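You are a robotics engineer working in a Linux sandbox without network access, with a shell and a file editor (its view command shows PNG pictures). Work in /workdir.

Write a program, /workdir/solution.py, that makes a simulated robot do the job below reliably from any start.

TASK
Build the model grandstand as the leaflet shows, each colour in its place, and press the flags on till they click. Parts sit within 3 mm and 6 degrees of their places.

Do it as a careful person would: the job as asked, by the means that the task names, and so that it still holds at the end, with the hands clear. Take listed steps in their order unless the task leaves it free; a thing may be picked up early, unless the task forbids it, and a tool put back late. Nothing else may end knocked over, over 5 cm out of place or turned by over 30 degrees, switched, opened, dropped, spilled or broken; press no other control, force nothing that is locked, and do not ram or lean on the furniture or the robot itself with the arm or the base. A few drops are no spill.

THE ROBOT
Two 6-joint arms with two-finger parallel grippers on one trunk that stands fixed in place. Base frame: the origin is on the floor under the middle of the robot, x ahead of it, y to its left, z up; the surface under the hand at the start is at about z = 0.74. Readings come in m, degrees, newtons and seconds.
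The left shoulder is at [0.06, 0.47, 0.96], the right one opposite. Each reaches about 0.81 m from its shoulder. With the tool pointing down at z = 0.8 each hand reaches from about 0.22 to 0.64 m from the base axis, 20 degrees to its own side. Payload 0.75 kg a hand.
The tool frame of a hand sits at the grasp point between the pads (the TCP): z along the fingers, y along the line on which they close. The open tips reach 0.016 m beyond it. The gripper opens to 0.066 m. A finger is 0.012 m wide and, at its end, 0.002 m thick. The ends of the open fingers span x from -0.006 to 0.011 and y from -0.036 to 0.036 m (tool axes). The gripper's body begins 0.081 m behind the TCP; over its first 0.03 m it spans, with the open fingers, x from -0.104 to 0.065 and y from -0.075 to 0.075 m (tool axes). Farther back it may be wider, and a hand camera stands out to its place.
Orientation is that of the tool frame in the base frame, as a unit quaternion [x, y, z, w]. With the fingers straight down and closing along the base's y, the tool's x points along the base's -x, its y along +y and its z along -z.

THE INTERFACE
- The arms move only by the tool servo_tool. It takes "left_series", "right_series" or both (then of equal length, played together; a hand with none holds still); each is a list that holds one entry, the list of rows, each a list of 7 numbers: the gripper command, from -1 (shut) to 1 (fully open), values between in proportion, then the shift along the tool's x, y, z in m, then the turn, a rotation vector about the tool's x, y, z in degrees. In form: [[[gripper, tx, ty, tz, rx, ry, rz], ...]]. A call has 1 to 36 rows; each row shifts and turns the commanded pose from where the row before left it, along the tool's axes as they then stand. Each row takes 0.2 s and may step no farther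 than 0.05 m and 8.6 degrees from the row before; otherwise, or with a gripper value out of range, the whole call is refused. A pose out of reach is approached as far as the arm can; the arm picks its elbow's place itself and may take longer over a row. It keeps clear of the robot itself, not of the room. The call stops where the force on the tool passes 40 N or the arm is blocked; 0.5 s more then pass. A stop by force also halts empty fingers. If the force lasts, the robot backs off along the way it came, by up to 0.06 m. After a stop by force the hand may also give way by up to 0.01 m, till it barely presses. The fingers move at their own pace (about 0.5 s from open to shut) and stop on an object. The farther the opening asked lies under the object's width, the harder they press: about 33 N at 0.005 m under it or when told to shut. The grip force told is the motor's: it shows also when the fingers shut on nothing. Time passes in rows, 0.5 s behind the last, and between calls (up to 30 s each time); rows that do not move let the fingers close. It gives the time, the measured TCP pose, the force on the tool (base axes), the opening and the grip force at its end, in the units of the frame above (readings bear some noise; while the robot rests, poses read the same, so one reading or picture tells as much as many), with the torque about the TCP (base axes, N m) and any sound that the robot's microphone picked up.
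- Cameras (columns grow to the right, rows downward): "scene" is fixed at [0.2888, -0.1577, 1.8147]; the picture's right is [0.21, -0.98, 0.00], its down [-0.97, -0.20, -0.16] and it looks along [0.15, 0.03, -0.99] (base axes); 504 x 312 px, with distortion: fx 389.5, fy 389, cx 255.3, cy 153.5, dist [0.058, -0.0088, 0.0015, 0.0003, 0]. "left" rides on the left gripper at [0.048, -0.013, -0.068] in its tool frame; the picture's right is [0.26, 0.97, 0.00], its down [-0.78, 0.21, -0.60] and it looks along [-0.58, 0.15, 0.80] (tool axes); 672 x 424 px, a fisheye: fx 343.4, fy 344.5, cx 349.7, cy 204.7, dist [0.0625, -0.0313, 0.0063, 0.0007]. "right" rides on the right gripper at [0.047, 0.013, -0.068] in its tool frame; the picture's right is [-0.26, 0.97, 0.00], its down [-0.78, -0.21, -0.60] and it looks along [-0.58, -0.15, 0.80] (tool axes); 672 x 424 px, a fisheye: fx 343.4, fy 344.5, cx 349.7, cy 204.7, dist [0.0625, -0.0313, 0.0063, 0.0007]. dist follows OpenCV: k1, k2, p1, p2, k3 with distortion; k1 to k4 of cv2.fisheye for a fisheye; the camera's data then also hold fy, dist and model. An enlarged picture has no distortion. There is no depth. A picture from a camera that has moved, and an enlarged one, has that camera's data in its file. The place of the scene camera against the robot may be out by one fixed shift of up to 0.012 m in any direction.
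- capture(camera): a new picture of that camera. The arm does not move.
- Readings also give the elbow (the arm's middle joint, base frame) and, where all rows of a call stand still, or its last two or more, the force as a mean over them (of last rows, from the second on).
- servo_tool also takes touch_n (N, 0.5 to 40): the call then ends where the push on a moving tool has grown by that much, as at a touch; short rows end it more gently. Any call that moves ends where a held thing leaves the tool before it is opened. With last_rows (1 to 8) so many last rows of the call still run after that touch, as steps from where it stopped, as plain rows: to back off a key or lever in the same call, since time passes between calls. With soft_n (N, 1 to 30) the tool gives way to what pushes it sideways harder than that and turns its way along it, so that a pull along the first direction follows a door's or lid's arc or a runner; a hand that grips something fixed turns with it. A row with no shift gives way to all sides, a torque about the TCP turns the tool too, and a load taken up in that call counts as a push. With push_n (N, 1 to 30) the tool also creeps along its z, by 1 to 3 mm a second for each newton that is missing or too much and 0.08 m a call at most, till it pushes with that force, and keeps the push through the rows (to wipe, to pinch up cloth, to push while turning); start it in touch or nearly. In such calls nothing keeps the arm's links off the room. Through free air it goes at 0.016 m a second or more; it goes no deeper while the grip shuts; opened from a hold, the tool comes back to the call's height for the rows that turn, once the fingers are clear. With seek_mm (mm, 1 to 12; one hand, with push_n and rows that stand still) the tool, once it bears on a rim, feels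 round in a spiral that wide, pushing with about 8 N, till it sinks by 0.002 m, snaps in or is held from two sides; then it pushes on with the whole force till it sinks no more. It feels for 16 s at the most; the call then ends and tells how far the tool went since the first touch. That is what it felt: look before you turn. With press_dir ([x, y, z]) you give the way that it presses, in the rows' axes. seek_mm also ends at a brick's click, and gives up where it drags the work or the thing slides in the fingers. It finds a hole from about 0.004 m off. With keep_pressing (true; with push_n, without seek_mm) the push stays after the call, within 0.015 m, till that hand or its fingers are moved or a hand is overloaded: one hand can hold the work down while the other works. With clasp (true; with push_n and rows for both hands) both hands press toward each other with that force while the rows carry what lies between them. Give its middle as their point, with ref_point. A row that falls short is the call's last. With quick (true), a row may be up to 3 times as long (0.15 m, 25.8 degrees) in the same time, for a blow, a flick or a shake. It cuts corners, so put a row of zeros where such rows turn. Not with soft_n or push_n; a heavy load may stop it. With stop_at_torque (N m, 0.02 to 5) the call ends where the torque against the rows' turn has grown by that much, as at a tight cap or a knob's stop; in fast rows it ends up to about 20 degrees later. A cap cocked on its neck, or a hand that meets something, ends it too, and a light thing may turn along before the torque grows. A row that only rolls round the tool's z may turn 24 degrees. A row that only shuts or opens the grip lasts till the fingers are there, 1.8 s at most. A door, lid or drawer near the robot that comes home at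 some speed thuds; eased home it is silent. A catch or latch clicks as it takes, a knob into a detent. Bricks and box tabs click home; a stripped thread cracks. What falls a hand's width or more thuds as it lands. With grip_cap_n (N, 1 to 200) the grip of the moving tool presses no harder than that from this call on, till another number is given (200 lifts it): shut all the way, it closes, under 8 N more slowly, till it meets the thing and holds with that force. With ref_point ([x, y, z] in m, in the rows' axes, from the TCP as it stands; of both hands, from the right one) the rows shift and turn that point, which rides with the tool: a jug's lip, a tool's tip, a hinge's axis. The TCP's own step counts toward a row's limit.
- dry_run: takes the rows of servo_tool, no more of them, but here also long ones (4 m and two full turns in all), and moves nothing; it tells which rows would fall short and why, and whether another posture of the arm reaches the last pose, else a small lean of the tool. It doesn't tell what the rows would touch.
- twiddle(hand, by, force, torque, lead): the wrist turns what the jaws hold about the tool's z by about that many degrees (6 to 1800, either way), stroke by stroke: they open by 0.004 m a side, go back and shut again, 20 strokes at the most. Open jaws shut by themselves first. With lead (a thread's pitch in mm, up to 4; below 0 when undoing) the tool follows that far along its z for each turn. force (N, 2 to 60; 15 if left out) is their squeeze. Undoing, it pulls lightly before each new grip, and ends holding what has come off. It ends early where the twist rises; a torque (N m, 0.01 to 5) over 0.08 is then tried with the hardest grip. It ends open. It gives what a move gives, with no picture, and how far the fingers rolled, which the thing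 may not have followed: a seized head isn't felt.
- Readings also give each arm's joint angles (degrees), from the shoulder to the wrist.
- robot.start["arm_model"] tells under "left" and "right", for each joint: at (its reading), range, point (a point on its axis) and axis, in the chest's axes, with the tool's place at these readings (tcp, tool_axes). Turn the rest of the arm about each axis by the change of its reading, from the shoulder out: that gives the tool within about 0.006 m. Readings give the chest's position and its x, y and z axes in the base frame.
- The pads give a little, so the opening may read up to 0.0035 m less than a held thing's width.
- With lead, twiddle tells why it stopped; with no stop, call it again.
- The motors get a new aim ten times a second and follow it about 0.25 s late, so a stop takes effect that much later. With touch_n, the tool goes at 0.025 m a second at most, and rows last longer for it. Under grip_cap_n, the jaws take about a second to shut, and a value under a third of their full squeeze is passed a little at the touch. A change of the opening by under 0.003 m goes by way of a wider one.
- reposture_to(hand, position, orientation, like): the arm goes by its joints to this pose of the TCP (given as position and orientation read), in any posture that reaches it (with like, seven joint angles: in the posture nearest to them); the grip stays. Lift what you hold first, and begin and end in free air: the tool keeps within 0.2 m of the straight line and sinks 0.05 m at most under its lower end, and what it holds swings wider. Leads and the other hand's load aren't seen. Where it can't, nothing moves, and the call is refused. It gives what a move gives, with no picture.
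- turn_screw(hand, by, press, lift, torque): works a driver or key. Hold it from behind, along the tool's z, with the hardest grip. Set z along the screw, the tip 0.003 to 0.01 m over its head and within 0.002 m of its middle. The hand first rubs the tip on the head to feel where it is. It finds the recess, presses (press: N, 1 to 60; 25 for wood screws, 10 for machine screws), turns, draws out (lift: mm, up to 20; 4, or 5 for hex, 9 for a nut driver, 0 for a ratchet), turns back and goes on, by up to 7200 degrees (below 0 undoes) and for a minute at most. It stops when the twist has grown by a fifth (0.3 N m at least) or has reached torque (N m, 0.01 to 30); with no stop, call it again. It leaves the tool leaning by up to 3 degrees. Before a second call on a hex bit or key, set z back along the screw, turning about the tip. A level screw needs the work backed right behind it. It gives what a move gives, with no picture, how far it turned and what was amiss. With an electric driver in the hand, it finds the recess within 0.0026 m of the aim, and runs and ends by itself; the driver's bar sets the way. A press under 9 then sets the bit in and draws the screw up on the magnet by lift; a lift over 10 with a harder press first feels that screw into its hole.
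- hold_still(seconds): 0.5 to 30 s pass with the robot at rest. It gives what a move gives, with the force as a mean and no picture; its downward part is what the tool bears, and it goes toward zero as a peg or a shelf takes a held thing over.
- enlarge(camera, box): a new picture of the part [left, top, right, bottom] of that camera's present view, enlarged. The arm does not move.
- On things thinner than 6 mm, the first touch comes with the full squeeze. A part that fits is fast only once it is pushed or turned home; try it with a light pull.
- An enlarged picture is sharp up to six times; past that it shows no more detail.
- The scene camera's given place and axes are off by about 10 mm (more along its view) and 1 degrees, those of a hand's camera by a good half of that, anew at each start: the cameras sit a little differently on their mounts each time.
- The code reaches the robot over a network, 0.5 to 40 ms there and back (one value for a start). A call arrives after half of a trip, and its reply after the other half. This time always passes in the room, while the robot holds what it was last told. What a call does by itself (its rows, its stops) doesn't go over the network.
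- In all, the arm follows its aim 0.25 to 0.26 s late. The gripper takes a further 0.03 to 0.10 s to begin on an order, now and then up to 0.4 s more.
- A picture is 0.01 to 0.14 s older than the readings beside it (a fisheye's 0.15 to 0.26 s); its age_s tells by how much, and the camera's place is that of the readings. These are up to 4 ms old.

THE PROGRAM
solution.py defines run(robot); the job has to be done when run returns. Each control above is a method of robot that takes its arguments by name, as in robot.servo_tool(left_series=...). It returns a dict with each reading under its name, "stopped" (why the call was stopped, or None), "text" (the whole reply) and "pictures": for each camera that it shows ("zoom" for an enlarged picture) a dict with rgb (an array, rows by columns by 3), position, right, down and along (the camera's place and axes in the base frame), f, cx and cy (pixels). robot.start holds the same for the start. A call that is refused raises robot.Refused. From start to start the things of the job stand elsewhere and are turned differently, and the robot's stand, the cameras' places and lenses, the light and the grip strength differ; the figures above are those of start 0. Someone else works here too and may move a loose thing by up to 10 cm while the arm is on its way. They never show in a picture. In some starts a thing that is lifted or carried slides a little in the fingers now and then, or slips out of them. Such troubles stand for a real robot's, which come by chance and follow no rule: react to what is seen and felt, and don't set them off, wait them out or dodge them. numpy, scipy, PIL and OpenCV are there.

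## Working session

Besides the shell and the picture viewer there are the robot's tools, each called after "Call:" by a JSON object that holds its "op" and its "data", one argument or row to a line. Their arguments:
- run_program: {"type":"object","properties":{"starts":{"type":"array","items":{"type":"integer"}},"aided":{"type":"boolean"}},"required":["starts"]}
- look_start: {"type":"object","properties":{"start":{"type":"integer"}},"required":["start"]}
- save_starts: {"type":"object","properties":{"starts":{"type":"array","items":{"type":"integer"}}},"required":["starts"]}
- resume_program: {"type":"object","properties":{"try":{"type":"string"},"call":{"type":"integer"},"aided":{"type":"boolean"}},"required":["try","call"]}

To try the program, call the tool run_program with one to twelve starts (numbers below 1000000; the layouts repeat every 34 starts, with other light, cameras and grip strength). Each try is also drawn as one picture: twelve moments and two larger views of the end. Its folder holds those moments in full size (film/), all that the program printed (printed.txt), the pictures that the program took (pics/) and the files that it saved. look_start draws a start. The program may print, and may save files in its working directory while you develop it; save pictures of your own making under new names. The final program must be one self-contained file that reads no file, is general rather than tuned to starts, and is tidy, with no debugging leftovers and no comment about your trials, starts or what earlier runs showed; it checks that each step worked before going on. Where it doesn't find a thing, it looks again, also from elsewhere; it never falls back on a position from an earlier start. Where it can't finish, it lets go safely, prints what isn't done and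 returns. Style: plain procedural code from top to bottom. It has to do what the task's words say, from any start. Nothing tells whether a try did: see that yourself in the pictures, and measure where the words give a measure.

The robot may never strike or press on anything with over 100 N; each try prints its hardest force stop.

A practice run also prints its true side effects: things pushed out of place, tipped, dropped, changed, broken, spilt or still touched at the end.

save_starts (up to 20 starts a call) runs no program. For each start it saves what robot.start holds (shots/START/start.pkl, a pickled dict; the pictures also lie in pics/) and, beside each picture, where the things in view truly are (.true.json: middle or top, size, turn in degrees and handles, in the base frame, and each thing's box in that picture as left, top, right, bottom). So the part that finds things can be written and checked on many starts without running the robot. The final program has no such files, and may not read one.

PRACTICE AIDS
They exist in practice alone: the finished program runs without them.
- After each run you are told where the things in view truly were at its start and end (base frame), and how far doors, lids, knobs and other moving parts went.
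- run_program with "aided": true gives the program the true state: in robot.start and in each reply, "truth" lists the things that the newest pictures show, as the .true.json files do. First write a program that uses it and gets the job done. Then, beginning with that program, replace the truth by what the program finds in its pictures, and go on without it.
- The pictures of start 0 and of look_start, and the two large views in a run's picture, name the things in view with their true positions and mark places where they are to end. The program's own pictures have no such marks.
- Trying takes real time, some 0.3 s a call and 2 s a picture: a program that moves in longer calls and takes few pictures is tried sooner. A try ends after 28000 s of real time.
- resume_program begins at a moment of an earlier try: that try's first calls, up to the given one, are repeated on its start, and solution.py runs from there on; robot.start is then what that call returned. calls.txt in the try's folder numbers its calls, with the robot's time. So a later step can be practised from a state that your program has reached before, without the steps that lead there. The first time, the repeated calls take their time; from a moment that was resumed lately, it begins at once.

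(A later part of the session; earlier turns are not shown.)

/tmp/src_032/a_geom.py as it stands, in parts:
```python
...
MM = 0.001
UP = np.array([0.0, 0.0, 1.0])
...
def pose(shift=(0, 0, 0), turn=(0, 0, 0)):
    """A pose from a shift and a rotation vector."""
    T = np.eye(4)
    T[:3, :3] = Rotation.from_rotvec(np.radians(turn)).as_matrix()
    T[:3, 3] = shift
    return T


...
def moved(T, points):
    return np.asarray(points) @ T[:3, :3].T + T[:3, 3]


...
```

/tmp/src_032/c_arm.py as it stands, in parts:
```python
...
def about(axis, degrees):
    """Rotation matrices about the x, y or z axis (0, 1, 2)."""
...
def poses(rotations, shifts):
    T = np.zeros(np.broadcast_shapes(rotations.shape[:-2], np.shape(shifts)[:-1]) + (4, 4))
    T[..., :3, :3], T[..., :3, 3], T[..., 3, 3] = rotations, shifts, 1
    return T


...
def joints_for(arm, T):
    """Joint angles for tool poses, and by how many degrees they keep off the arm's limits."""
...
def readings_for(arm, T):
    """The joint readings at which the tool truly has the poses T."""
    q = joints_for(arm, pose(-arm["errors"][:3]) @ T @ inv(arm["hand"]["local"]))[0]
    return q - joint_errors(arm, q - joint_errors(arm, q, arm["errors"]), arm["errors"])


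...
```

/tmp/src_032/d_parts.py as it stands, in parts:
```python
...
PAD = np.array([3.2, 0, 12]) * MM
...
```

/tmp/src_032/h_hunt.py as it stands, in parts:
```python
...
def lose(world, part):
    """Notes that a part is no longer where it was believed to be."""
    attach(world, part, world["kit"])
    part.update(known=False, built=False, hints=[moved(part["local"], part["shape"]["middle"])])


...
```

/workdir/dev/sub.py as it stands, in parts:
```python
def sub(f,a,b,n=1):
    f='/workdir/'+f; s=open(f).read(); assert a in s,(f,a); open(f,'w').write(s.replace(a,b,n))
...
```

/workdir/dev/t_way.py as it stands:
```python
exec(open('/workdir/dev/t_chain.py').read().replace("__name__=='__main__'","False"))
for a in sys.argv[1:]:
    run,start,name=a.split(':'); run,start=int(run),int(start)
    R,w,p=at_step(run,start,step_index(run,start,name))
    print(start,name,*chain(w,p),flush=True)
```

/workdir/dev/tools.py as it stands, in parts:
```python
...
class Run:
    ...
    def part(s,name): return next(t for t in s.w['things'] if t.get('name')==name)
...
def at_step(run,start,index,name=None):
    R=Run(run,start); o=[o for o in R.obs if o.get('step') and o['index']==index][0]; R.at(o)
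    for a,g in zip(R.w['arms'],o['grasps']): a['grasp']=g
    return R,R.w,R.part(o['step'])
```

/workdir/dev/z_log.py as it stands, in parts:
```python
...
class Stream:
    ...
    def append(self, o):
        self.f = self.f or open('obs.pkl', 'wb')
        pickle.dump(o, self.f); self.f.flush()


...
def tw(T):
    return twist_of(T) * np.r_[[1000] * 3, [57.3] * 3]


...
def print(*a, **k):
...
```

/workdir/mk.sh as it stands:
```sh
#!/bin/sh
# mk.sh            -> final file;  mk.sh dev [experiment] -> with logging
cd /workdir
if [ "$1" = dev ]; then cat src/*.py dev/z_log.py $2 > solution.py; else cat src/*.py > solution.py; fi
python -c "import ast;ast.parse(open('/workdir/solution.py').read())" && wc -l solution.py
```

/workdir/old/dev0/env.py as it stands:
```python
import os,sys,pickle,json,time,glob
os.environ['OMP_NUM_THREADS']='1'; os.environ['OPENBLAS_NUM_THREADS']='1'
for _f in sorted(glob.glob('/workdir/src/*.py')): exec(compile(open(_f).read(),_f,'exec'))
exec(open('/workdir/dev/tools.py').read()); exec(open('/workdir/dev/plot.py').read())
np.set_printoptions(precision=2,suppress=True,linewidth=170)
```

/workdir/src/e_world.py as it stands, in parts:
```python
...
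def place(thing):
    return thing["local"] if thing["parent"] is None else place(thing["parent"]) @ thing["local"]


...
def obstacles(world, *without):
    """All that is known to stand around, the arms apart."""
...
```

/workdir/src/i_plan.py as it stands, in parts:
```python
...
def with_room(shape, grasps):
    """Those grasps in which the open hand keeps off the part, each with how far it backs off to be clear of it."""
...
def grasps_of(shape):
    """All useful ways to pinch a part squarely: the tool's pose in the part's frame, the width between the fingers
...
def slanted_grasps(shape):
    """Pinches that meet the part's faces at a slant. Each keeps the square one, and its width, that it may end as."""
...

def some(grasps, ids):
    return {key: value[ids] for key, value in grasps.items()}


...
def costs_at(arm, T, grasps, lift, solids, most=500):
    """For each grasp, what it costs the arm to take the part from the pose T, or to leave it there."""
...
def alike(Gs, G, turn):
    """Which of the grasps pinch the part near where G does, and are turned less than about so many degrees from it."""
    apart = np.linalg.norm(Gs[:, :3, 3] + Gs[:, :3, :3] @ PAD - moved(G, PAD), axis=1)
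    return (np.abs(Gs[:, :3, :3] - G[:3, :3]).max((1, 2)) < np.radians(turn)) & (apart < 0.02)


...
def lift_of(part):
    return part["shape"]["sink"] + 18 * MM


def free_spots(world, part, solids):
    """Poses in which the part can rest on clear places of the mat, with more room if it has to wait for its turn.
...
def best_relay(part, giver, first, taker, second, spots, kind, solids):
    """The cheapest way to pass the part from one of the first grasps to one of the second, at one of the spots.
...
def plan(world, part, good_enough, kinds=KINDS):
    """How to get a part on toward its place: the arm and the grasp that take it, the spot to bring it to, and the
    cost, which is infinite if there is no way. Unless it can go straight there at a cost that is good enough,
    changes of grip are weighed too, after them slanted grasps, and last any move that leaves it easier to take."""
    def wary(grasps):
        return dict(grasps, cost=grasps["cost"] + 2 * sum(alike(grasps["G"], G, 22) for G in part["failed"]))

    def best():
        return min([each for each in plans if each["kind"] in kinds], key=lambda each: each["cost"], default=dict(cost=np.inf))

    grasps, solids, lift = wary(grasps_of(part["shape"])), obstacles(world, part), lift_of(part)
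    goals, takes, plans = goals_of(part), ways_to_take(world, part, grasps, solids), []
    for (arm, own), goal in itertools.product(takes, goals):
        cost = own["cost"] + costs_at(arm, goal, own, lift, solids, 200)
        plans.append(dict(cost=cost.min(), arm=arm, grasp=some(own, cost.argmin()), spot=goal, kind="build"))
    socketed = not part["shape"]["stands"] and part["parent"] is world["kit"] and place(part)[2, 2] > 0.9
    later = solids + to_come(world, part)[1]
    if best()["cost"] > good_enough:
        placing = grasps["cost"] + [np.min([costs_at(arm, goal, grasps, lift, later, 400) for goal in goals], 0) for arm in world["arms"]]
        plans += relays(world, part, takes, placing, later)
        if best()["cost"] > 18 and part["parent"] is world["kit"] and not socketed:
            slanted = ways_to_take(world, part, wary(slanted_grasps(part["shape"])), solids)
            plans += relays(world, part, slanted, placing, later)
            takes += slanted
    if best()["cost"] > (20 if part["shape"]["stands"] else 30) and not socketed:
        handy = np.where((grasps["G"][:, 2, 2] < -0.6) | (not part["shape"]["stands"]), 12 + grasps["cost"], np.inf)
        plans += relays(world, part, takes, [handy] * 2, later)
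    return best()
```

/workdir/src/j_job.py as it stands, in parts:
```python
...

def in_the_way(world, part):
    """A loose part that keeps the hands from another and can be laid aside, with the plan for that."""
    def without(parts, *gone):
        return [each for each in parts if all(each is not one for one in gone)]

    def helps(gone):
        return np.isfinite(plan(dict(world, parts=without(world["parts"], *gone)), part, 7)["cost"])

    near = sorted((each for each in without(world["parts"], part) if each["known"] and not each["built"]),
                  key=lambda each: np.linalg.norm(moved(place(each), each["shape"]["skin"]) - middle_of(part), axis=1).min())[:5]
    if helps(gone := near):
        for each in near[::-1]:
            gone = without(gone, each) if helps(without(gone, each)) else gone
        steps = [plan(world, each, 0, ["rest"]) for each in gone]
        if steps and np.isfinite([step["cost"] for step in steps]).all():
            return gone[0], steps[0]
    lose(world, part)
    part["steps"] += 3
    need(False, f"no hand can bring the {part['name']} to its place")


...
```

```bash
cd /workdir && cp -r src /tmp/src_034 && cat dev/env.py && cat dev/resume.py && cat dev/z_log.py && grep -n "STEP" runs/034_start65/log.txt | cut -c1-160 | tail -20
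```

```text
import os,sys,pickle,json,time,glob,types
os.environ['OMP_NUM_THREADS']='1'; os.environ['OPENBLAS_NUM_THREADS']='1'
for _f in sorted(glob.glob('/workdir/src/*.py')): exec(compile(open(_f).read(),_f,'exec'))
exec(open('/workdir/dev/tools.py').read())
np.set_printoptions(precision=2,suppress=True,linewidth=170)
import sys,pickle,base64,zlib
exec(open('/workdir/dev/env.py').read())
run,start,index,until,cap=map(int,sys.argv[1:6])
R,w,p=at_step(run,start,index)
src=open('/workdir/dev/z_log.py').read(); exec(src[src.index('def state('):src.index('def restore(')])
st=rundata(run,start)[3]
blob=base64.b64encode(zlib.compress(pickle.dumps((st,state(w,True),[a.get('grasp') for a in w['arms']])))).decode()
open('/workdir/dev/x_resume.py','w').write("""
import base64,zlib
BLOB=%r
def experiment(robot):
    st,saved,grasps=pickle.loads(zlib.decompress(base64.b64decode(BLOB)))
    robot.start=st; DEV['start']=st; DEV['calls']=%d; DEV['cap']=%d
    world=make_world(robot); restore(world,saved)
    for a,g in zip(world['arms'],grasps): a['grasp']=g
    for p in world['parts']:
        if not p['known']: p['hints']=[moved(p['local'],p['shape']['middle'])]
    global next_part
    np_=next_part
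    next_part=lambda world: None if all(p['built'] for p in world['parts'][:%d]) else np_(world)
    %s
    build(world)
"""%(blob,index,index+cap,until+1,' '.join(sys.argv[6:]) or 'pass'))


# ======== development logging
import pickle, time, traceback, os
_print = print
np.set_printoptions(precision=2, suppress=True, linewidth=200)
class Stream:
    f = None

    def append(self, o):
        self.f = self.f or open('obs.pkl', 'wb')
        pickle.dump(o, self.f); self.f.flush()


DEV = dict(calls=0, obs=Stream(), moves=[], out=None, t=0.0, world=None, t0=time.process_time())


def log(*a):
    _print('%4d %6.1f' % (DEV['calls'], DEV['t']), *a, file=DEV['out'], flush=True)


def tw(T):
    return twist_of(T) * np.r_[[1000] * 3, [57.3] * 3]


class Cap(BaseException):
    pass


class Spy:
    def __init__(self, robot):
        self.robot, self.start = robot, robot.start
        self.Refused = robot.Refused

    def __getattr__(self, name):
        def call(**k):
            if DEV['calls'] > DEV.get('cap', 1350):
                raise Cap()
            r = getattr(self.robot, name)(**k)
            DEV['calls'] += 1
            DEV['t'] = r.get('t', DEV['t']) or DEV['t']
            for p in (r.get('pictures') or {}).values():
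                p['index'] = DEV['calls']
            if name == 'servo_tool':
                n = [x for x in k if x.endswith('series')][0][:-7]
                DEV['moves'].append((DEV['calls'], n, len(k[n + '_series'][0]), r[n + '_position'], r[n + '_ft_force'], r[n + '_width'], r['text']))
                words = [l for l in r['text'].split('\n') if not l.startswith(('left_', 'right_', 't:', 'chest')) and 'allow a turn' not in l]
                if r['stopped'] or any(w in r['text'] for w in ('heard', 'short')):
                    log('REPLY', n, r['stopped'], ' | '.join(words)[:300])
            return r
        return call


def state(world, full=False):
    keys = ('local', 'known', 'built', 'errors', 'lag', 'lag doubt', 'grip', 'width', 'joints', 'reading', 'command', 'white', 'gain', 'clicked', 'steps', 'goal', 'lay')
    idx = lambda t: None if t is None else [t is o for o in world['things']].index(True)
    out = [dict({k: (t[k].copy() if k == 'lag doubt' else t[k]) for k in keys if k in t and (full or k != 'gain')}, parent=idx(t['parent']), **({'held': idx(t['held'])} if 'held' in t else {})) for t in world['things']]
    return out, world['cov'].astype(np.float64 if full else np.float32) if full else None


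def restore(world, st):
    for t, s in zip(world['things'], st[0]):
        t.update(s)
        for k in ('parent', 'held'):
            if k in s:
                t[k] = None if s[k] is None else world['things'][s[k]]
    if st[1] is not None:
        world['cov'] = st[1].astype(float)


def wrap(name, after=None, before=None):
    f = globals()[name]

    def g(*a, **k):
        if before: before(*a, **k)
        r = f(*a, **k)
        if after: after(r, *a, **k)
        return r
    globals()[name] = g


def _match(r, world, thing, pic, around=None):
    d = tw(inv(place(thing)) @ r['pose'])
    log('  fit', pic.get('index'), 'LR'[pic['camera'] is world['arms'][1]['camera']], thing['name'], 'score %.2f n %d strain %.1f' % (r['score'], r['count'], r['strain']), 'd', d, 'sd', np.sqrt(np.diag(r['cov'])) * np.r_[[1000] * 3, [57.3] * 3])
    DEV['obs'].append(dict(index=pic.get('index'), arm=int(pic['camera'] is world['arms'][1]['camera']), thing=thing['name'], pose=r['pose'], prior=r['prior'], score=r['score'], state=state(world)))


def _pic(r, world, arm, *a, **k):
    DEV['obs'].append(dict(index=r.get('index'), arm=int(arm is world['arms'][1]), thing=None, state=state(world, DEV.get('full'))))


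def _pin(r, world, pic, part, spot):
    log('pin', pic['index'], part['name'], r, np.round(spot * 1000), tw(part['local']) if r else '')
    DEV['obs'].append(dict(index=pic['index'], pin=part['name'], spot=spot, ok=r, thing=None, state=state(world)))


wrap('match', _match)
wrap('take_picture', _pic)
wrap('pin_down', _pin)
wrap('make_world', lambda r, robot: DEV.update(world=r))
wrap('observe_fingers', lambda r, world, arm, pic: log('fingers', arm['name'], r, arm['camera']['local'][:3, 3] * 1000))
_run = globals().get('run')


def finish():
    pickle.dump(DEV.get('drives'), open('drives.pkl', 'wb'))
    pickle.dump((None, DEV['moves'], state(DEV['world'], True), {k: v for k, v in DEV['start'].items()}), open('data.pkl', 'wb'))
    log('cpu %.0f' % (time.process_time() - DEV['t0']), 'mem', __import__('resource').getrusage(0).ru_maxrss // 1024)


def run(robot):
    DEV['out'] = open('log.txt', 'w'); DEV['full'] = True
    DEV['start'] = {k: ({c: {a: b for a, b in p.items()} for c, p in v.items()} if k == 'pictures' else v) for k, v in robot.start.items()}
    try:
        globals().get('experiment', _run)(Spy(robot))
    except (Exception, Cap):
        _print(traceback.format_exc()[-200:])
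        log(traceback.format_exc())
    finish()


def _step(r, world, part, good, kinds=None):
    if 'grasp' not in r:
        return log('PLAN', part['name'], 'NONE')
    g = r['grasp']
    z = (place(part) @ g['G'])[:3, 2]
    log('PLAN', part['name'], r['arm']['name'], '%.1f' % r['cost'], 'pad', moved(g['G'], PAD) * 1000, 'w %.1f' % (g['width'] * 1000), 'tilt %d az %d' % (np.degrees(np.arccos(-z[2])), np.degrees(np.arctan2(z[1], z[0]))), r['kind'], '' if r['kind'] == 'build' else np.round(tw(r['spot'])), 'SLANT' if g['width'] != g['narrow'] else '')


def _off(r, part, goal):
    log('   off', part['name'], tw(inv(goal) @ inv(place(part['support'])) @ place(part)))


def _drive(r, world, arm, Ts, free=True):
    DEV.setdefault('drives', []).append(dict(call=DEV['calls'], arm=arm['name'], q0=DEV['q0'], path=readings_for(arm, Ts), cmd=joints_for(arm, arm['command'])[0], q=arm['joints'], lag=DEV['lag0'], free=free, held=arm['held'] and arm['held']['name'], F=r[arm['name'] + '_ft_force'], M=r[arm['name'] + '_ft_torque']))
    log('   drive', arm['name'][0], len(Ts), 'free' if free else 'CONTACT', 'miss', (place(arm['hand'])[:3, 3] - Ts[-1][:3, 3]) * 1000, '%.2f' % norm(turn_of(inv(Ts[-1]) @ place(arm['hand']))), 'F', np.array(r[arm['name'] + '_ft_force']), 'w %.1f' % (arm['width'] * 1000))


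def snap(world, part, kinds=None):
    DEV['obs'].append(dict(index=DEV['calls'], step=part['name'], thing=None, pin=None, state=state(world, True), grasps=[a.get('grasp') for a in world['arms']]))
    log('STEP', part['name'])


wrap('plan', _step)
wrap('off_goal', _off)
wrap('drive', _drive, lambda world, arm, *a, **k: DEV.update(q0=arm['joints'], lag0=arm['lag']))
wrap('next_step', None, snap)
wrap('set_fingers', lambda r, world, arm, width: log('   fingers', arm['name'][0], '%.1f -> %.1f' % (width * 1000, arm['width'] * 1000)))
wrap('shows_paint', lambda r, world, pic, part: r or log('   NO PAINT', part['name']))
wrap('need', None, lambda c, t: c or log('TROUBLE', t))
wrap('hunt', lambda r, world, part, c: log('HUNT', part['name'], r, tw(part['local']) if r else ''), lambda world, part, c: log('hunting', part['name'], c * 1000))
wrap('learn_height', lambda r, world, part, point, rise: log('   RIM', part['name'], '%.1f' % (rise * 1000), tw(inv(part['goal']) @ inv(place(part['support'])) @ place(part))))
wrap('find_cloth', lambda r, world, pic, part: r and log('CLOTH TURNED', part['name'], tw(part['local'])))
wrap('review', None, lambda world: log('REVIEW'))
wrap('put_aside', None, lambda world, arm: log('ASIDE'))
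wrap('confirm', lambda r, world, arms, part, goal: r or log('NOT CONFIRMED', part['name']))


def print(*a, **k):
    if a and isinstance(a[0], Exception) and not isinstance(a[0], RuntimeError):
        log('BUG', traceback.format_exc())
        DEV['bugs'] = DEV.get('bugs', 0) + 1
        if DEV['bugs'] > 3: raise Cap()
    key = str(a[0])[:90]
    if key not in DEV.setdefault('said', []):
        DEV['said'].append(key)
        _print(key)
755: 331  546.4 STEP blue row
848: 373  631.3 STEP yellow figure
956: 409  689.1 STEP green figure
1060: 443  741.4 STEP orange figure
1157: 476  790.7 STEP wall
1178: 490  819.1 STEP wall
1321: 547  907.0 STEP yellow board
1401: 582  960.2 STEP green board
1480: 617 1009.6 STEP back left post
1549: 648 1064.3 STEP back left post
1693: 694 1128.5 STEP front left post
1848: 742 1203.3 STEP back right post
1965: 785 1267.1 STEP front right post
2143: 835 1340.8 STEP roof
2241: 871 1391.8 STEP left flag
2299: 893 1433.2 STEP left flag
2399: 928 1488.0 STEP right flag
2403: 928 1488.0 STEP right flag
2423: 936 1515.4 STEP right flag
2442: 943 1541.5 STEP right flag
```

```bash
cd /workdir && cat src/h_hunt.py
```

```text
# ---------------------------------------------------------------- finding a part that has fallen

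def evidence(view, solids, part):
    """What a picture has to say about a missing part, at a quarter of its size: the distance to the known solids,
    and how much each pixel looks like the part's own and other paint where these wouldn't show anyway."""
    pic, camera, _ = view
    rgb = cv2.resize(smooth(pic), None, fx=0.25, fy=0.25, interpolation=cv2.INTER_AREA)
    uv = np.moveaxis(np.indices(rgb.shape[:2])[::-1], 0, -1) * 4 + 1.5
    far, which = first_hits(solids, camera[:3, 3], to_rays(pic, uv).reshape(-1, 3) @ camera[:3, :3].T, 1 * MM)
    expected = np.array([str(s["paint"]) for s in solids] + ["any"])[which].reshape(rgb.shape[:2])
    maps = paint_maps(tints(rgb), pic["camera"], paints_of(part))
    for k, paint in enumerate(paints_of(part)):
        maps[..., k] = np.where(np.isin(expected, (paint, "any", "None")), maps[..., k].clip(None, 0), maps[..., k])
    return dict(view=view, far=far.reshape(rgb.shape[:2]), maps=maps)


def rating(part, evidences, Ts, blur, edges, worst=-1.0):
    """How well each of many poses of the part explains the paints in the pictures and, with some weight, their edges.
    A wrong paint counts no less than `worst`."""
    shape, total = part["shape"], np.zeros(len(Ts))
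    points, normals, owners = shape["scatter"]
    other = np.array([paint != "own" for paint in shape["paints"]], int)[owners]
    ids = thinned(np.arange(len(shape["at"])), 200)[0]
    for each in evidences:
        pic, camera, _ = each["view"]
        M, scale = (inv(camera) @ Ts).astype(np.float32), pic["f"] / norm(moved(inv(camera), Ts[0, :3, 3]))
        eyes = -np.einsum("nji,nj->ni", M[:, :3, :3], M[:, :3, 3])

        def projected(at):
            P = swept(M, at.astype(np.float32))
            uv = to_pixels(pic, P)
            u, v = np.moveaxis(np.clip(uv / 4, 0, np.array(each["far"].shape[::-1]) - 1).astype(int), -1, 0)
            return uv, u, v, in_picture(pic, uv, 2) & (np.sqrt(np.einsum("nij,nij->ni", P, P)) < each["far"][v, u] + 5 * MM)

        def facing(at, normal):
            return (eyes @ normal.T - np.sum(at * normal, 1)) / np.linalg.norm(eyes, axis=1, keepdims=True)

        _, u, v, shows = projected(points)
        maps = cv2.GaussianBlur(each["maps"].clip(worst), (0, 0), blur * scale / 4)
        total += 4 * np.mean(maps[v, u, other] * shows * facing(points, normals).clip(0), 1)
        if edges:
            at, level = shape["at"][ids], int(np.clip(np.log2(blur * scale / 1.5), 0, 3))
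            uv, _, _, shows = projected(at)
            f1, f2 = facing(at, shape["n1"][ids]), facing(at, shape["n2"][ids])
            shows &= ((f1 > 0) != (f2 > 0)) | (shape["crease"][ids] & (np.minimum(f1, f2) > 0.12))
            along = to_pixels(pic, swept(M, (at + 2 * MM * shape["way"][ids]).astype(np.float32))) - uv
            way = np.round(np.arctan2(along[..., 0], -along[..., 1]) / np.pi * WAYS).astype(int) % WAYS
            maps = edge_maps(pic, level)
            u, v = np.moveaxis(np.clip(uv / 2 ** level + 0.5, 0, np.array(maps.shape[:0:-1]) - 1).astype(int), -1, 0)
            total += edges * 2 * ((maps[way, v, u] / 255 - 0.3) * shows) @ shape["length"][ids] / shape["length"][ids].sum()
    return total / len(evidences)


def tumbled(part, solids, centre, reach, count):
    """Random poses in which the part may have come to lie on the solids, with its middle within reach of a centre.
    Some keep about the turn that it had last."""
    shape, step = part["shape"], 3 * MM
    size = int((reach + shape["radius"]) / step) + 2
    eye = centre + 100 * UP
    grid = centre + np.dstack([np.moveaxis(np.indices((2 * size + 1,) * 2) - size, 0, -1) * step, np.zeros((2 * size + 1,) * 2)])
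    heights = eye[2] - first_hits(solids, eye, unit(grid.reshape(-1, 3) - eye), -1.5 * MM)[0].reshape(grid.shape[:2]) + 1.5 * MM
    rests = np.array([rest[:3, :3] for rest in shape["rests"]] + [np.eye(3)])
    lean = RANDOM.normal(size=(count, 3)) * RANDOM.choice([0.02, 0.2, 0.6], (count, 1))
    R = about(2, RANDOM.uniform(0, 360, count)) @ rests[RANDOM.integers(len(rests), size=count)]
    R[::4] = place(part)[:3, :3]
    shifts = RANDOM.uniform(-reach, reach, (count, 3)) * RANDOM.choice([0.4, 1], (count, 1))
    Ts = poses(Rotation.from_rotvec(lean).as_matrix() @ R, shifts * (1, 1, 0)) @ pose(-shape["middle"])
    skin = swept(Ts.astype(np.float32), shape["skin"][thinned(np.arange(len(shape["skin"])), 80)[0]].astype(np.float32))
    i, j = np.moveaxis(np.round(skin[..., :2] / step).astype(int) + size, -1, 0)
    Ts[:, :3, 3] += np.c_[np.tile(centre[:2], (count, 1)), (heights[i, j].clip(TABLE_TOP) - skin[..., 2]).max(1)]
    return Ts


def likeliest(part, evidences, solids, centre, reach):
    """Distinct poses near a centre that explain the pictures well, best first: the best of many random ones,
    each improved by random steps."""
    shape = part["shape"]
    middle, coarse = pose(shape["middle"]), 1.5 * MM + shape["radius"] / 25
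    for span, batches in ((reach, 16), (0.25 * shape["radius"] + 3 * MM, 6)):
        Ts = tumbled(part, solids, centre, span, 2000 * batches)
        merit = np.concatenate([rating(part, evidences, batch, coarse + span / 60, 0, -0.05) for batch in np.split(Ts, batches)])
        Ts, kept = Ts[np.argsort(-merit)[:1500]], []
        Ts = Ts[np.argsort(-rating(part, evidences, Ts, coarse, 1, -0.25))]
        while len(Ts) and len(kept) < 24:
            kept.append(Ts[0])
            Ts = Ts[np.linalg.norm(swept(Ts, shape["corners"]) - moved(Ts[0], shape["corners"]), axis=2).max(1) > 0.45 * shape["radius"]]
        Ts = np.array(kept)
        for size in np.geomspace(2 * coarse, 0.6 * MM, 12):
            steps = RANDOM.normal(size=(len(Ts) * 70, 6)) * size * RANDOM.uniform(0.1, 1.2, (len(Ts) * 70, 1))
            steps[::70] = 0
            steps = poses(Rotation.from_rotvec(steps[:, 3:] / shape["levers"]).as_matrix(), steps[:, :3])
            Ts = (Ts @ middle)[:, None] @ steps.reshape(-1, 70, 4, 4) @ inv(middle)
            merit = rating(part, evidences, Ts.reshape(-1, 4, 4), 0.7 * size, 1, -0.25).reshape(-1, 70)
            Ts, merit = Ts[np.arange(len(Ts)), merit.argmax(1)], merit.max(1)
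        Ts = Ts[np.argsort(-merit)]
        centre = moved(Ts[0], shape["middle"])
    return Ts


def fit_in_all(part, evidences, T):
    """Fits the part to several pictures in turn. Gives its pose and how well its edges and paints fit;
    wood and white have an allowance, as they often lie on their like."""
    shape, views, results = part["shape"], [each["view"] for each in evidences], []
    cov = spread_about(pose(shape["middle"]), 2, np.degrees(2.5 * MM / shape["levers"]))
    for view in views * 2:
        results.append(fit(view, shape, T, cov + spread(0.4, 0.2), spread(1e-3, 1e-3) if len(results) >= len(views) else None))
        T, cov = results[-1]["pose"], results[-1]["cov"]
    shown = [result["score"] for result in results[len(views):] if result["count"] >= 40]
    return dict(pose=T, explains=sum(explained(view, shape, T) for view in views), score=np.median(shown) if len(shown) > 1 else 0.0,
                painted=rating(part, evidences, T[None], 1 * MM, 0)[0] + 0.25 * (part["paint"] in ("wood", "white")))


def flips(shape):
    """The turns about a part's middle that leave its box about the same."""
    size, middle, turns = np.ptp(shape["corners"], axis=0), pose(shape["middle"]), Rotation.create_group("O").as_matrix()
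    return middle @ poses(turns[np.abs(np.abs(turns) @ size - size).max(1) < 9.5 * MM], 0) @ inv(middle)


def best_fit(part, evidences, Ts):
    """The fit, from any of the poses or from a flip of the best one, that explains the pictures best."""
    fits = []
    for _ in range(2):
        fits += [fit_in_all(part, evidences, T) for T in Ts]
        most = max([result["explains"] for result in fits] + [50])
        best = max(fits, key=lambda result: result["explains"] / most + result["painted"] + 0.5 * (result["painted"] > 0))
        Ts = best["pose"] @ flips(part["shape"])
    return best


def hunt(world, part, centre):
    """Looks from several sides for a part that lies, in any way, not far from a point. Gives whether it was found."""
    kit, radius, seen, sights = world["kit"], part["shape"]["radius"], [], []
    centre, reach = np.r_[centre[:2], place(kit)[2, 3]], 0.11
    suspects = [part["local"], part["lay"], inv(place(kit)) @ place(part["support"]) @ part["goal"]]
    for slopes in ((70, 85, 55), (50, 65, 38), (60, 45, 80), (45, 60, 35)):
        arms = sorted(world["arms"], key=lambda arm: norm(arm["shoulder"] - centre))
        points = centre + np.array(list(itertools.product((-1, 0, 1), (-1, 0, 1), (0.1,)))) * (0.5 * reach + 0.4 * radius)
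        arm = next((arm for arm in arms if go_and_see(world, arm, points, 0.13 + 1.1 * reach + 0.6 * radius, slopes, [], sights)), None)
        if arm is None:
            continue
        look(world, arm)
        pic = take_picture(world, arm, centre, reach + radius)
        observe_kit(world, pic)
        view, solids = view_of(world, pic, part), obstacles(world, part)
        sights.append(unit(centre - view[1][:3, 3]))
        hands = [s for each in world["arms"] for s in gripper_solids(place(each["hand"]), each["width"])[:8 if each is arm else None]]
        seen.append((evidence(view, solids + hands, part), inv(place(kit)) @ view[1]))
        evidences = [dict(each, view=(each["view"][0], place(kit) @ camera, each["view"][2])) for each, camera in seen]
        if len(seen) < 2:
            continue
        best = best_fit(part, evidences, [*place(kit) @ suspects, *likeliest(part, evidences, solids, centre, reach)[:6]])
        suspects.append(inv(place(kit)) @ best["pose"])
        if best["score"] > 0.78 - 0.065 * len(seen) and best["painted"] > 0:
            assume(world, part, kit, suspects[-1], spread_about(pose(part["shape"]["middle"]), 1, 1.5))
            part["known"] = True
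            return True
    return False


def lose(world, part):
    """Notes that a part is no longer where it was believed to be."""
    attach(world, part, world["kit"])
    part.update(known=False, built=False, hints=[moved(part["local"], part["shape"]["middle"])])


def print_is_up(world, part):
    """Whether a board's print, which stands in its upper half, shows where its believed pose puts that half."""
    shape, T = part["shape"], place(part)
    arm = next((arm for arm in world["arms"] if go_and_see(world, arm, moved(T, shape["corners"]), 0.17, (50, 75, 25), [], T[:3, 1:3].T)), None)
    need(arm is not None, f"the print of the {part['name']} is not to be seen")
    pic = take_picture(world, arm, moved(T, shape["middle"]), 0.07)
    observe(world, part, [pic])
    face = shape["middle"] + np.sign(moved(inv(place(part)), place(arm["camera"])[:3, 3])) * (2 * MM, 0, 0)
    tint, shows, _ = from_above(view_of(world, pic, part), place(part) @ pose(face, (0, -90, 0)), (0.011, 0.03), 0.5 * MM)
    ink = (np.abs(tint - np.median(tint, (0, 1))).sum(-1) * shows).mean(1)
    return ink @ np.linspace(-1, 1, len(ink)) > 0


def turn_right_way(world, part, before):
    """A panel's outline is the same in four poses: takes the one that fits its print and is turned least from before."""
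    Ts = flips(part["shape"])
    if "board" in part["name"]:
        Ts = Ts[(Ts[:, 2, 2] > 0) == print_is_up(world, part)]
    T = min(part["local"] @ Ts, key=lambda T: norm(turn_of(inv(before) @ T)))
    assume(world, part, world["kit"], T, spread_about(pose(part["shape"]["middle"]), 1, 1.5))


def find_again(world, part):
    """Hunts for a part wherever there is a hint of it, and looks over the whole table for it."""
    before = part["local"]
    for arm in world["arms"]:
        go_home(world, arm)
    for last in (False, True):
        for _ in range(3):
            if part["hints"] and not part["known"]:
                hint = part["hints"][0]
                part["hints"] = [other for other in part["hints"] if norm(other - hint) > 0.06]
                hunt(world, part, moved(place(world["kit"]), hint))
        if not part["known"] and not last:
            survey(world, [part])
    part["steps"] += 0 if part["known"] else 3
    need(part["known"], f"the {part['name']} is not to be seen")
    if part["shape"]["panel"]:
        turn_right_way(world, part, before)
```

```bash
cd /workdir && cat > /tmp/e1.py <<'EOF'
exec(open('/workdir/dev/sub.py').read())
sub('src/i_plan.py', '''def some(grasps, ids):''', '''def pole_grasps(shape):
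    """Pinches of a flag's thin pole: they reach farther than those of its foot, but serve only to carry it."""
    R = about(2, np.arange(0, 360, 15.0))[:, None] @ about(1, np.arange(115, 145, 2.5))
    Gs = (poses(R.reshape(-1, 3, 3), np.array([[26], [48]])[:, None] * MM * UP) @ pose(-PAD)).reshape(-1, 4, 4)
    width = np.full(len(Gs), 3.3 * MM)
    return with_room(shape, dict(G=Gs, width=width, cost=np.full(len(Gs), 5.0), square=Gs, narrow=width))


def wary(part, grasps):
    """The grasps, with more cost for those much like one that has failed on the part."""
    return dict(grasps, cost=grasps["cost"] + 2 * sum(alike(grasps["G"], G, 22) for G in part["failed"]))


def some(grasps, ids):''')
sub('src/i_plan.py', '''    def wary(grasps):
        return dict(grasps, cost=grasps["cost"] + 2 * sum(alike(grasps["G"], G, 22) for G in part["failed"]))

''', '')
sub('src/i_plan.py', 'wary(grasps_of(part["shape"]))', 'wary(part, grasps_of(part["shape"]))')
sub('src/i_plan.py', 'wary(slanted_grasps(part["shape"]))', 'wary(part, slanted_grasps(part["shape"]))')
s=open('src/i_plan.py').read()
s+='''

def far_plan(world, part):
    """How to fetch a part from the very end of the arms' reach, with any pinch and the joints nearer to their limits."""
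    shape, solids, plans = part["shape"], obstacles(world, part), []
    spots = free_spots(world, part, solids)
    for grasps in [grasps_of(shape), slanted_grasps(shape)] + ([pole_grasps(shape)] if part["clicks"] else []):
        for arm in world["arms"]:
            stretched = dict(arm, limits=arm["limits"] + (-2.5, 2.5))
            cost = wary(part, grasps)["cost"] + costs_at(stretched, place(part), grasps, lift_of(part), solids)
            plans.append(best_relay(part, arm, dict(grasps, cost=cost), arm, grasps_of(shape), spots, "rest", solids))
    return min(plans, key=lambda each: each["cost"])
'''
open('src/i_plan.py','w').write(s)
sub('src/j_job.py', '''    """A loose part that keeps the hands from another and can be laid aside, with the plan for that."""''',
 '''    """For a part that no hand gets to in the usual way: a loose part that keeps the hands off and can be laid aside,
    or else the part itself if it only lies far out, with the plan for moving it."""''')
sub('src/j_job.py', '''            return gone[0], steps[0]
    lose(world, part)''', '''            return gone[0], steps[0]
    if np.isfinite((step := far_plan(world, part))["cost"]):
        return part, step
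    lose(world, part)''')
s=open('src/j_job.py').read().replace('in_the_way','make_way'); open('src/j_job.py','w').write(s)
EOF
python /tmp/e1.py && grep -rn "in_the_way" dev/*.py --include='t_*.py' -l; cat > /tmp/t.py <<'EOF'
exec(open('/workdir/dev/env.py').read())
R,w,p=at_step(34,65,928)
print(p['name'], place(p)[:3,3], p['known'])
t=time.time()
s=plan(w,p,7); print(s['cost'], time.time()-t)
s=far_plan(w,p); print(s['cost'], time.time()-t)
g=s['grasp']; T=place(p)@g['G']; z=T[:3,2]
print(s['arm']['name'], moved(g['G'],PAD)*1000, g['width'], g['back'], np.degrees(np.arccos(-z[2])), np.degrees(np.arctan2(z[1],z[0])))
print(joints_for(s['arm'],T), readings_for(s['arm'],T), s['arm']['limits'].T)
print(tw(s['spot']), moved(s['regrasp']['G'],PAD)*1000)
print('cloth dir', place(p)[:3,:3]@(0,-1,0), 'closing axis in part', g['G'][:3,1], 'z in part', g['G'][:3,2])
EOF
python /tmp/t.py; W=170 dev/lg.sh 34 65 925 950 '.' | head -40
```

```text
dev/t_chain.py
right flag [ 0.77 -0.25  0.74] True
inf 5.116243362426758
9.999797924741994 10.220958232879639
right [ 0.  0. 48.] 0.0033 0.03882467579227854 50.2409927388706 19.276944954159983
(array([16.36, 67.23, 41.2 ,  6.12, 21.47, -7.89]), np.float64(-1.2348292558096432)) [ 16.68  66.83  42.13   4.98  21.3  -13.  ] [[-175. -104.    2. -175. -105. -175.]
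 [ 175.   70.  178.  175.  126.  175.]]
[ 401.28 -231.4   746.3    -0.06    0.02    0.07] [0.  0.  6.5]
cloth dir [-0.94 -0.33 -0.  ] closing axis in part [-1.  0.  0.] z in part [ 0.    0.77 -0.64]
```

```bash
cd /workdir && grep -n "STEP" runs/034_start65/log.txt | cut -c1-100 | head -3; grep -n "right flag" runs/034_start65/log.txt | cut -c1-200 | head -30; sed -i 's/in_the_way/make_way/g' dev/t_chain.py dev/t_way.py
```

```text
72:  44   83.2 STEP green figure
131:  67  124.8 STEP left frame
200:  99  178.4 STEP left frame
50:  34   61.5   fit 34 R right flag score 0.74 n 283 strain 0.0 d [-0.07 -0.14  0.13  0.01 -0.01 -0.01] sd [0.55 1.1  1.06 0.19 0.16 0.22]
51:  34   61.5 pin 34 right flag True [ 269. -234.   -9.] [ 251.03 -230.37  -23.68   -0.05   -0.33  -70.65]
2399: 928 1488.0 STEP right flag
2400: 928 1488.0 PLAN right flag NONE
2401: 928 1488.0 PLAN right flag NONE
2402: 928 1488.0 TROUBLE no hand can bring the right flag to its place
2403: 928 1488.0 STEP right flag
2406: 930 1507.2 hunting right flag [ 763.4  -255.62  767.32]
2419: 936 1515.4 HUNT right flag True [ 251.33 -229.26  -24.2    -0.      0.09  -70.96]
2420: 936 1515.4 PLAN right flag NONE
2421: 936 1515.4 PLAN right flag NONE
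2422: 936 1515.4 TROUBLE no hand can bring the right flag to its place
2423: 936 1515.4 STEP right flag
2425: 937 1533.3 hunting right flag [ 763.6  -255.01  766.68]
2438: 943 1541.5 HUNT right flag True [ 251.26 -229.2   -24.16   -0.      0.1   -71.08]
2439: 943 1541.5 PLAN right flag NONE
2440: 943 1541.5 PLAN right flag NONE
2441: 943 1541.5 TROUBLE no hand can bring the right flag to its place
2442: 943 1541.5 STEP right flag
2444: 944 1559.6 hunting right flag [ 763.51 -254.94  766.73]
2457: 950 1567.8 HUNT right flag True [ 251.22 -229.21  -24.09   -0.05    0.17  -71.1 ]
2458: 950 1567.8 PLAN right flag NONE
2459: 950 1567.8 PLAN right flag NONE
2460: 950 1567.8 TROUBLE no hand can bring the right flag to its place
```

```bash
cd /workdir && python dev/resume.py 34 65 44 -1 150 "p=world['parts'][18]; try_step(world,next_step,p); log('AT',tw(p['local']),p['known']); go_home(world,world['arms'][1]); log(hunt(world,p,middle_of(p)))" && ./mk.sh dev dev/x_resume.py
```

```text
2750 solution.py
```

Call:
{"op": "resume_program", "data": {
  "try": "034_start65",
  "call": 44
}}

```text
start 65: the program ran to its end; ended at 191 s after 62 calls; force stops 0; side effects: none; picture: runs/035_start65/film.png
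truly, at the start (base frame, m): stepped frame middle [0.595, -0.205, 0.78], turned -90.0 degrees; stepped frame middle [0.595, -0.257, 0.78], turned -90.0 degrees; stepped frame middle [0.595, -0.309, 0.78], turned -90.0 degrees; seat row middle [0.421, 0.186, 0.755], turned -91.0 degrees; spectator figure middle [0.377, -0.545, 0.754], turned -124.0 degrees; seat row middle [0.362, 0.255, 0.755], turned -90.0 degrees; spectator figure middle [0.62, 0.023, 0.76], turned -150.0 degrees; seat row middle [0.475, 0.343, 0.755], turned 93.0 degrees; spectator figure middle [0.337, -0.036, 0.76], turned 49.0 degrees; wall panel middle [0.5, -0.315, 0.796], turned -90.0 degrees; advert board middle [0.438, -0.38, 0.762], turned -90.0 degrees; advert board middle [0.438, -0.245, 0.762], turned -90.0 degrees; roof post middle [0.565, -0.37, 0.806], turned -90.0 degrees; roof post middle [0.565, -0.422, 0.806], turned -90.0 degrees; roof post middle [0.62, -0.37, 0.806], turned -90.0 degrees; roof post middle [0.62, -0.422, 0.806], turned -90.0 degrees
truly, at the end (base frame, m): stepped frame middle [0.595, -0.205, 0.78], turned -90.0 degrees; stepped frame middle [0.595, -0.257, 0.78], turned -90.0 degrees; stepped frame middle [0.595, -0.309, 0.78], turned -90.0 degrees; seat row middle [0.421, 0.186, 0.755], turned -91.0 degrees; spectator figure middle [0.377, -0.545, 0.754], turned -124.0 degrees; seat row middle [0.362, 0.255, 0.755], turned -90.0 degrees; spectator figure middle [0.62, 0.023, 0.76], turned -150.0 degrees; seat row middle [0.475, 0.343, 0.755], turned 93.0 degrees; spectator figure middle [0.337, -0.036, 0.76], turned 49.0 degrees; wall panel middle [0.5, -0.315, 0.796], turned -90.0 degrees; advert board middle [0.438, -0.38, 0.762], turned -90.0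 degrees; advert board middle [0.438, -0.245, 0.762], turned -90.0 degrees; roof post middle [0.565, -0.37, 0.806], turned -90.0 degrees; roof post middle [0.565, -0.422, 0.806], turned -90.0 degrees; roof post middle [0.62, -0.37, 0.806], turned -90.0 degrees; roof post middle [0.62, -0.422, 0.806], turned -90.0 degrees
the right flag doesn't sit right
```

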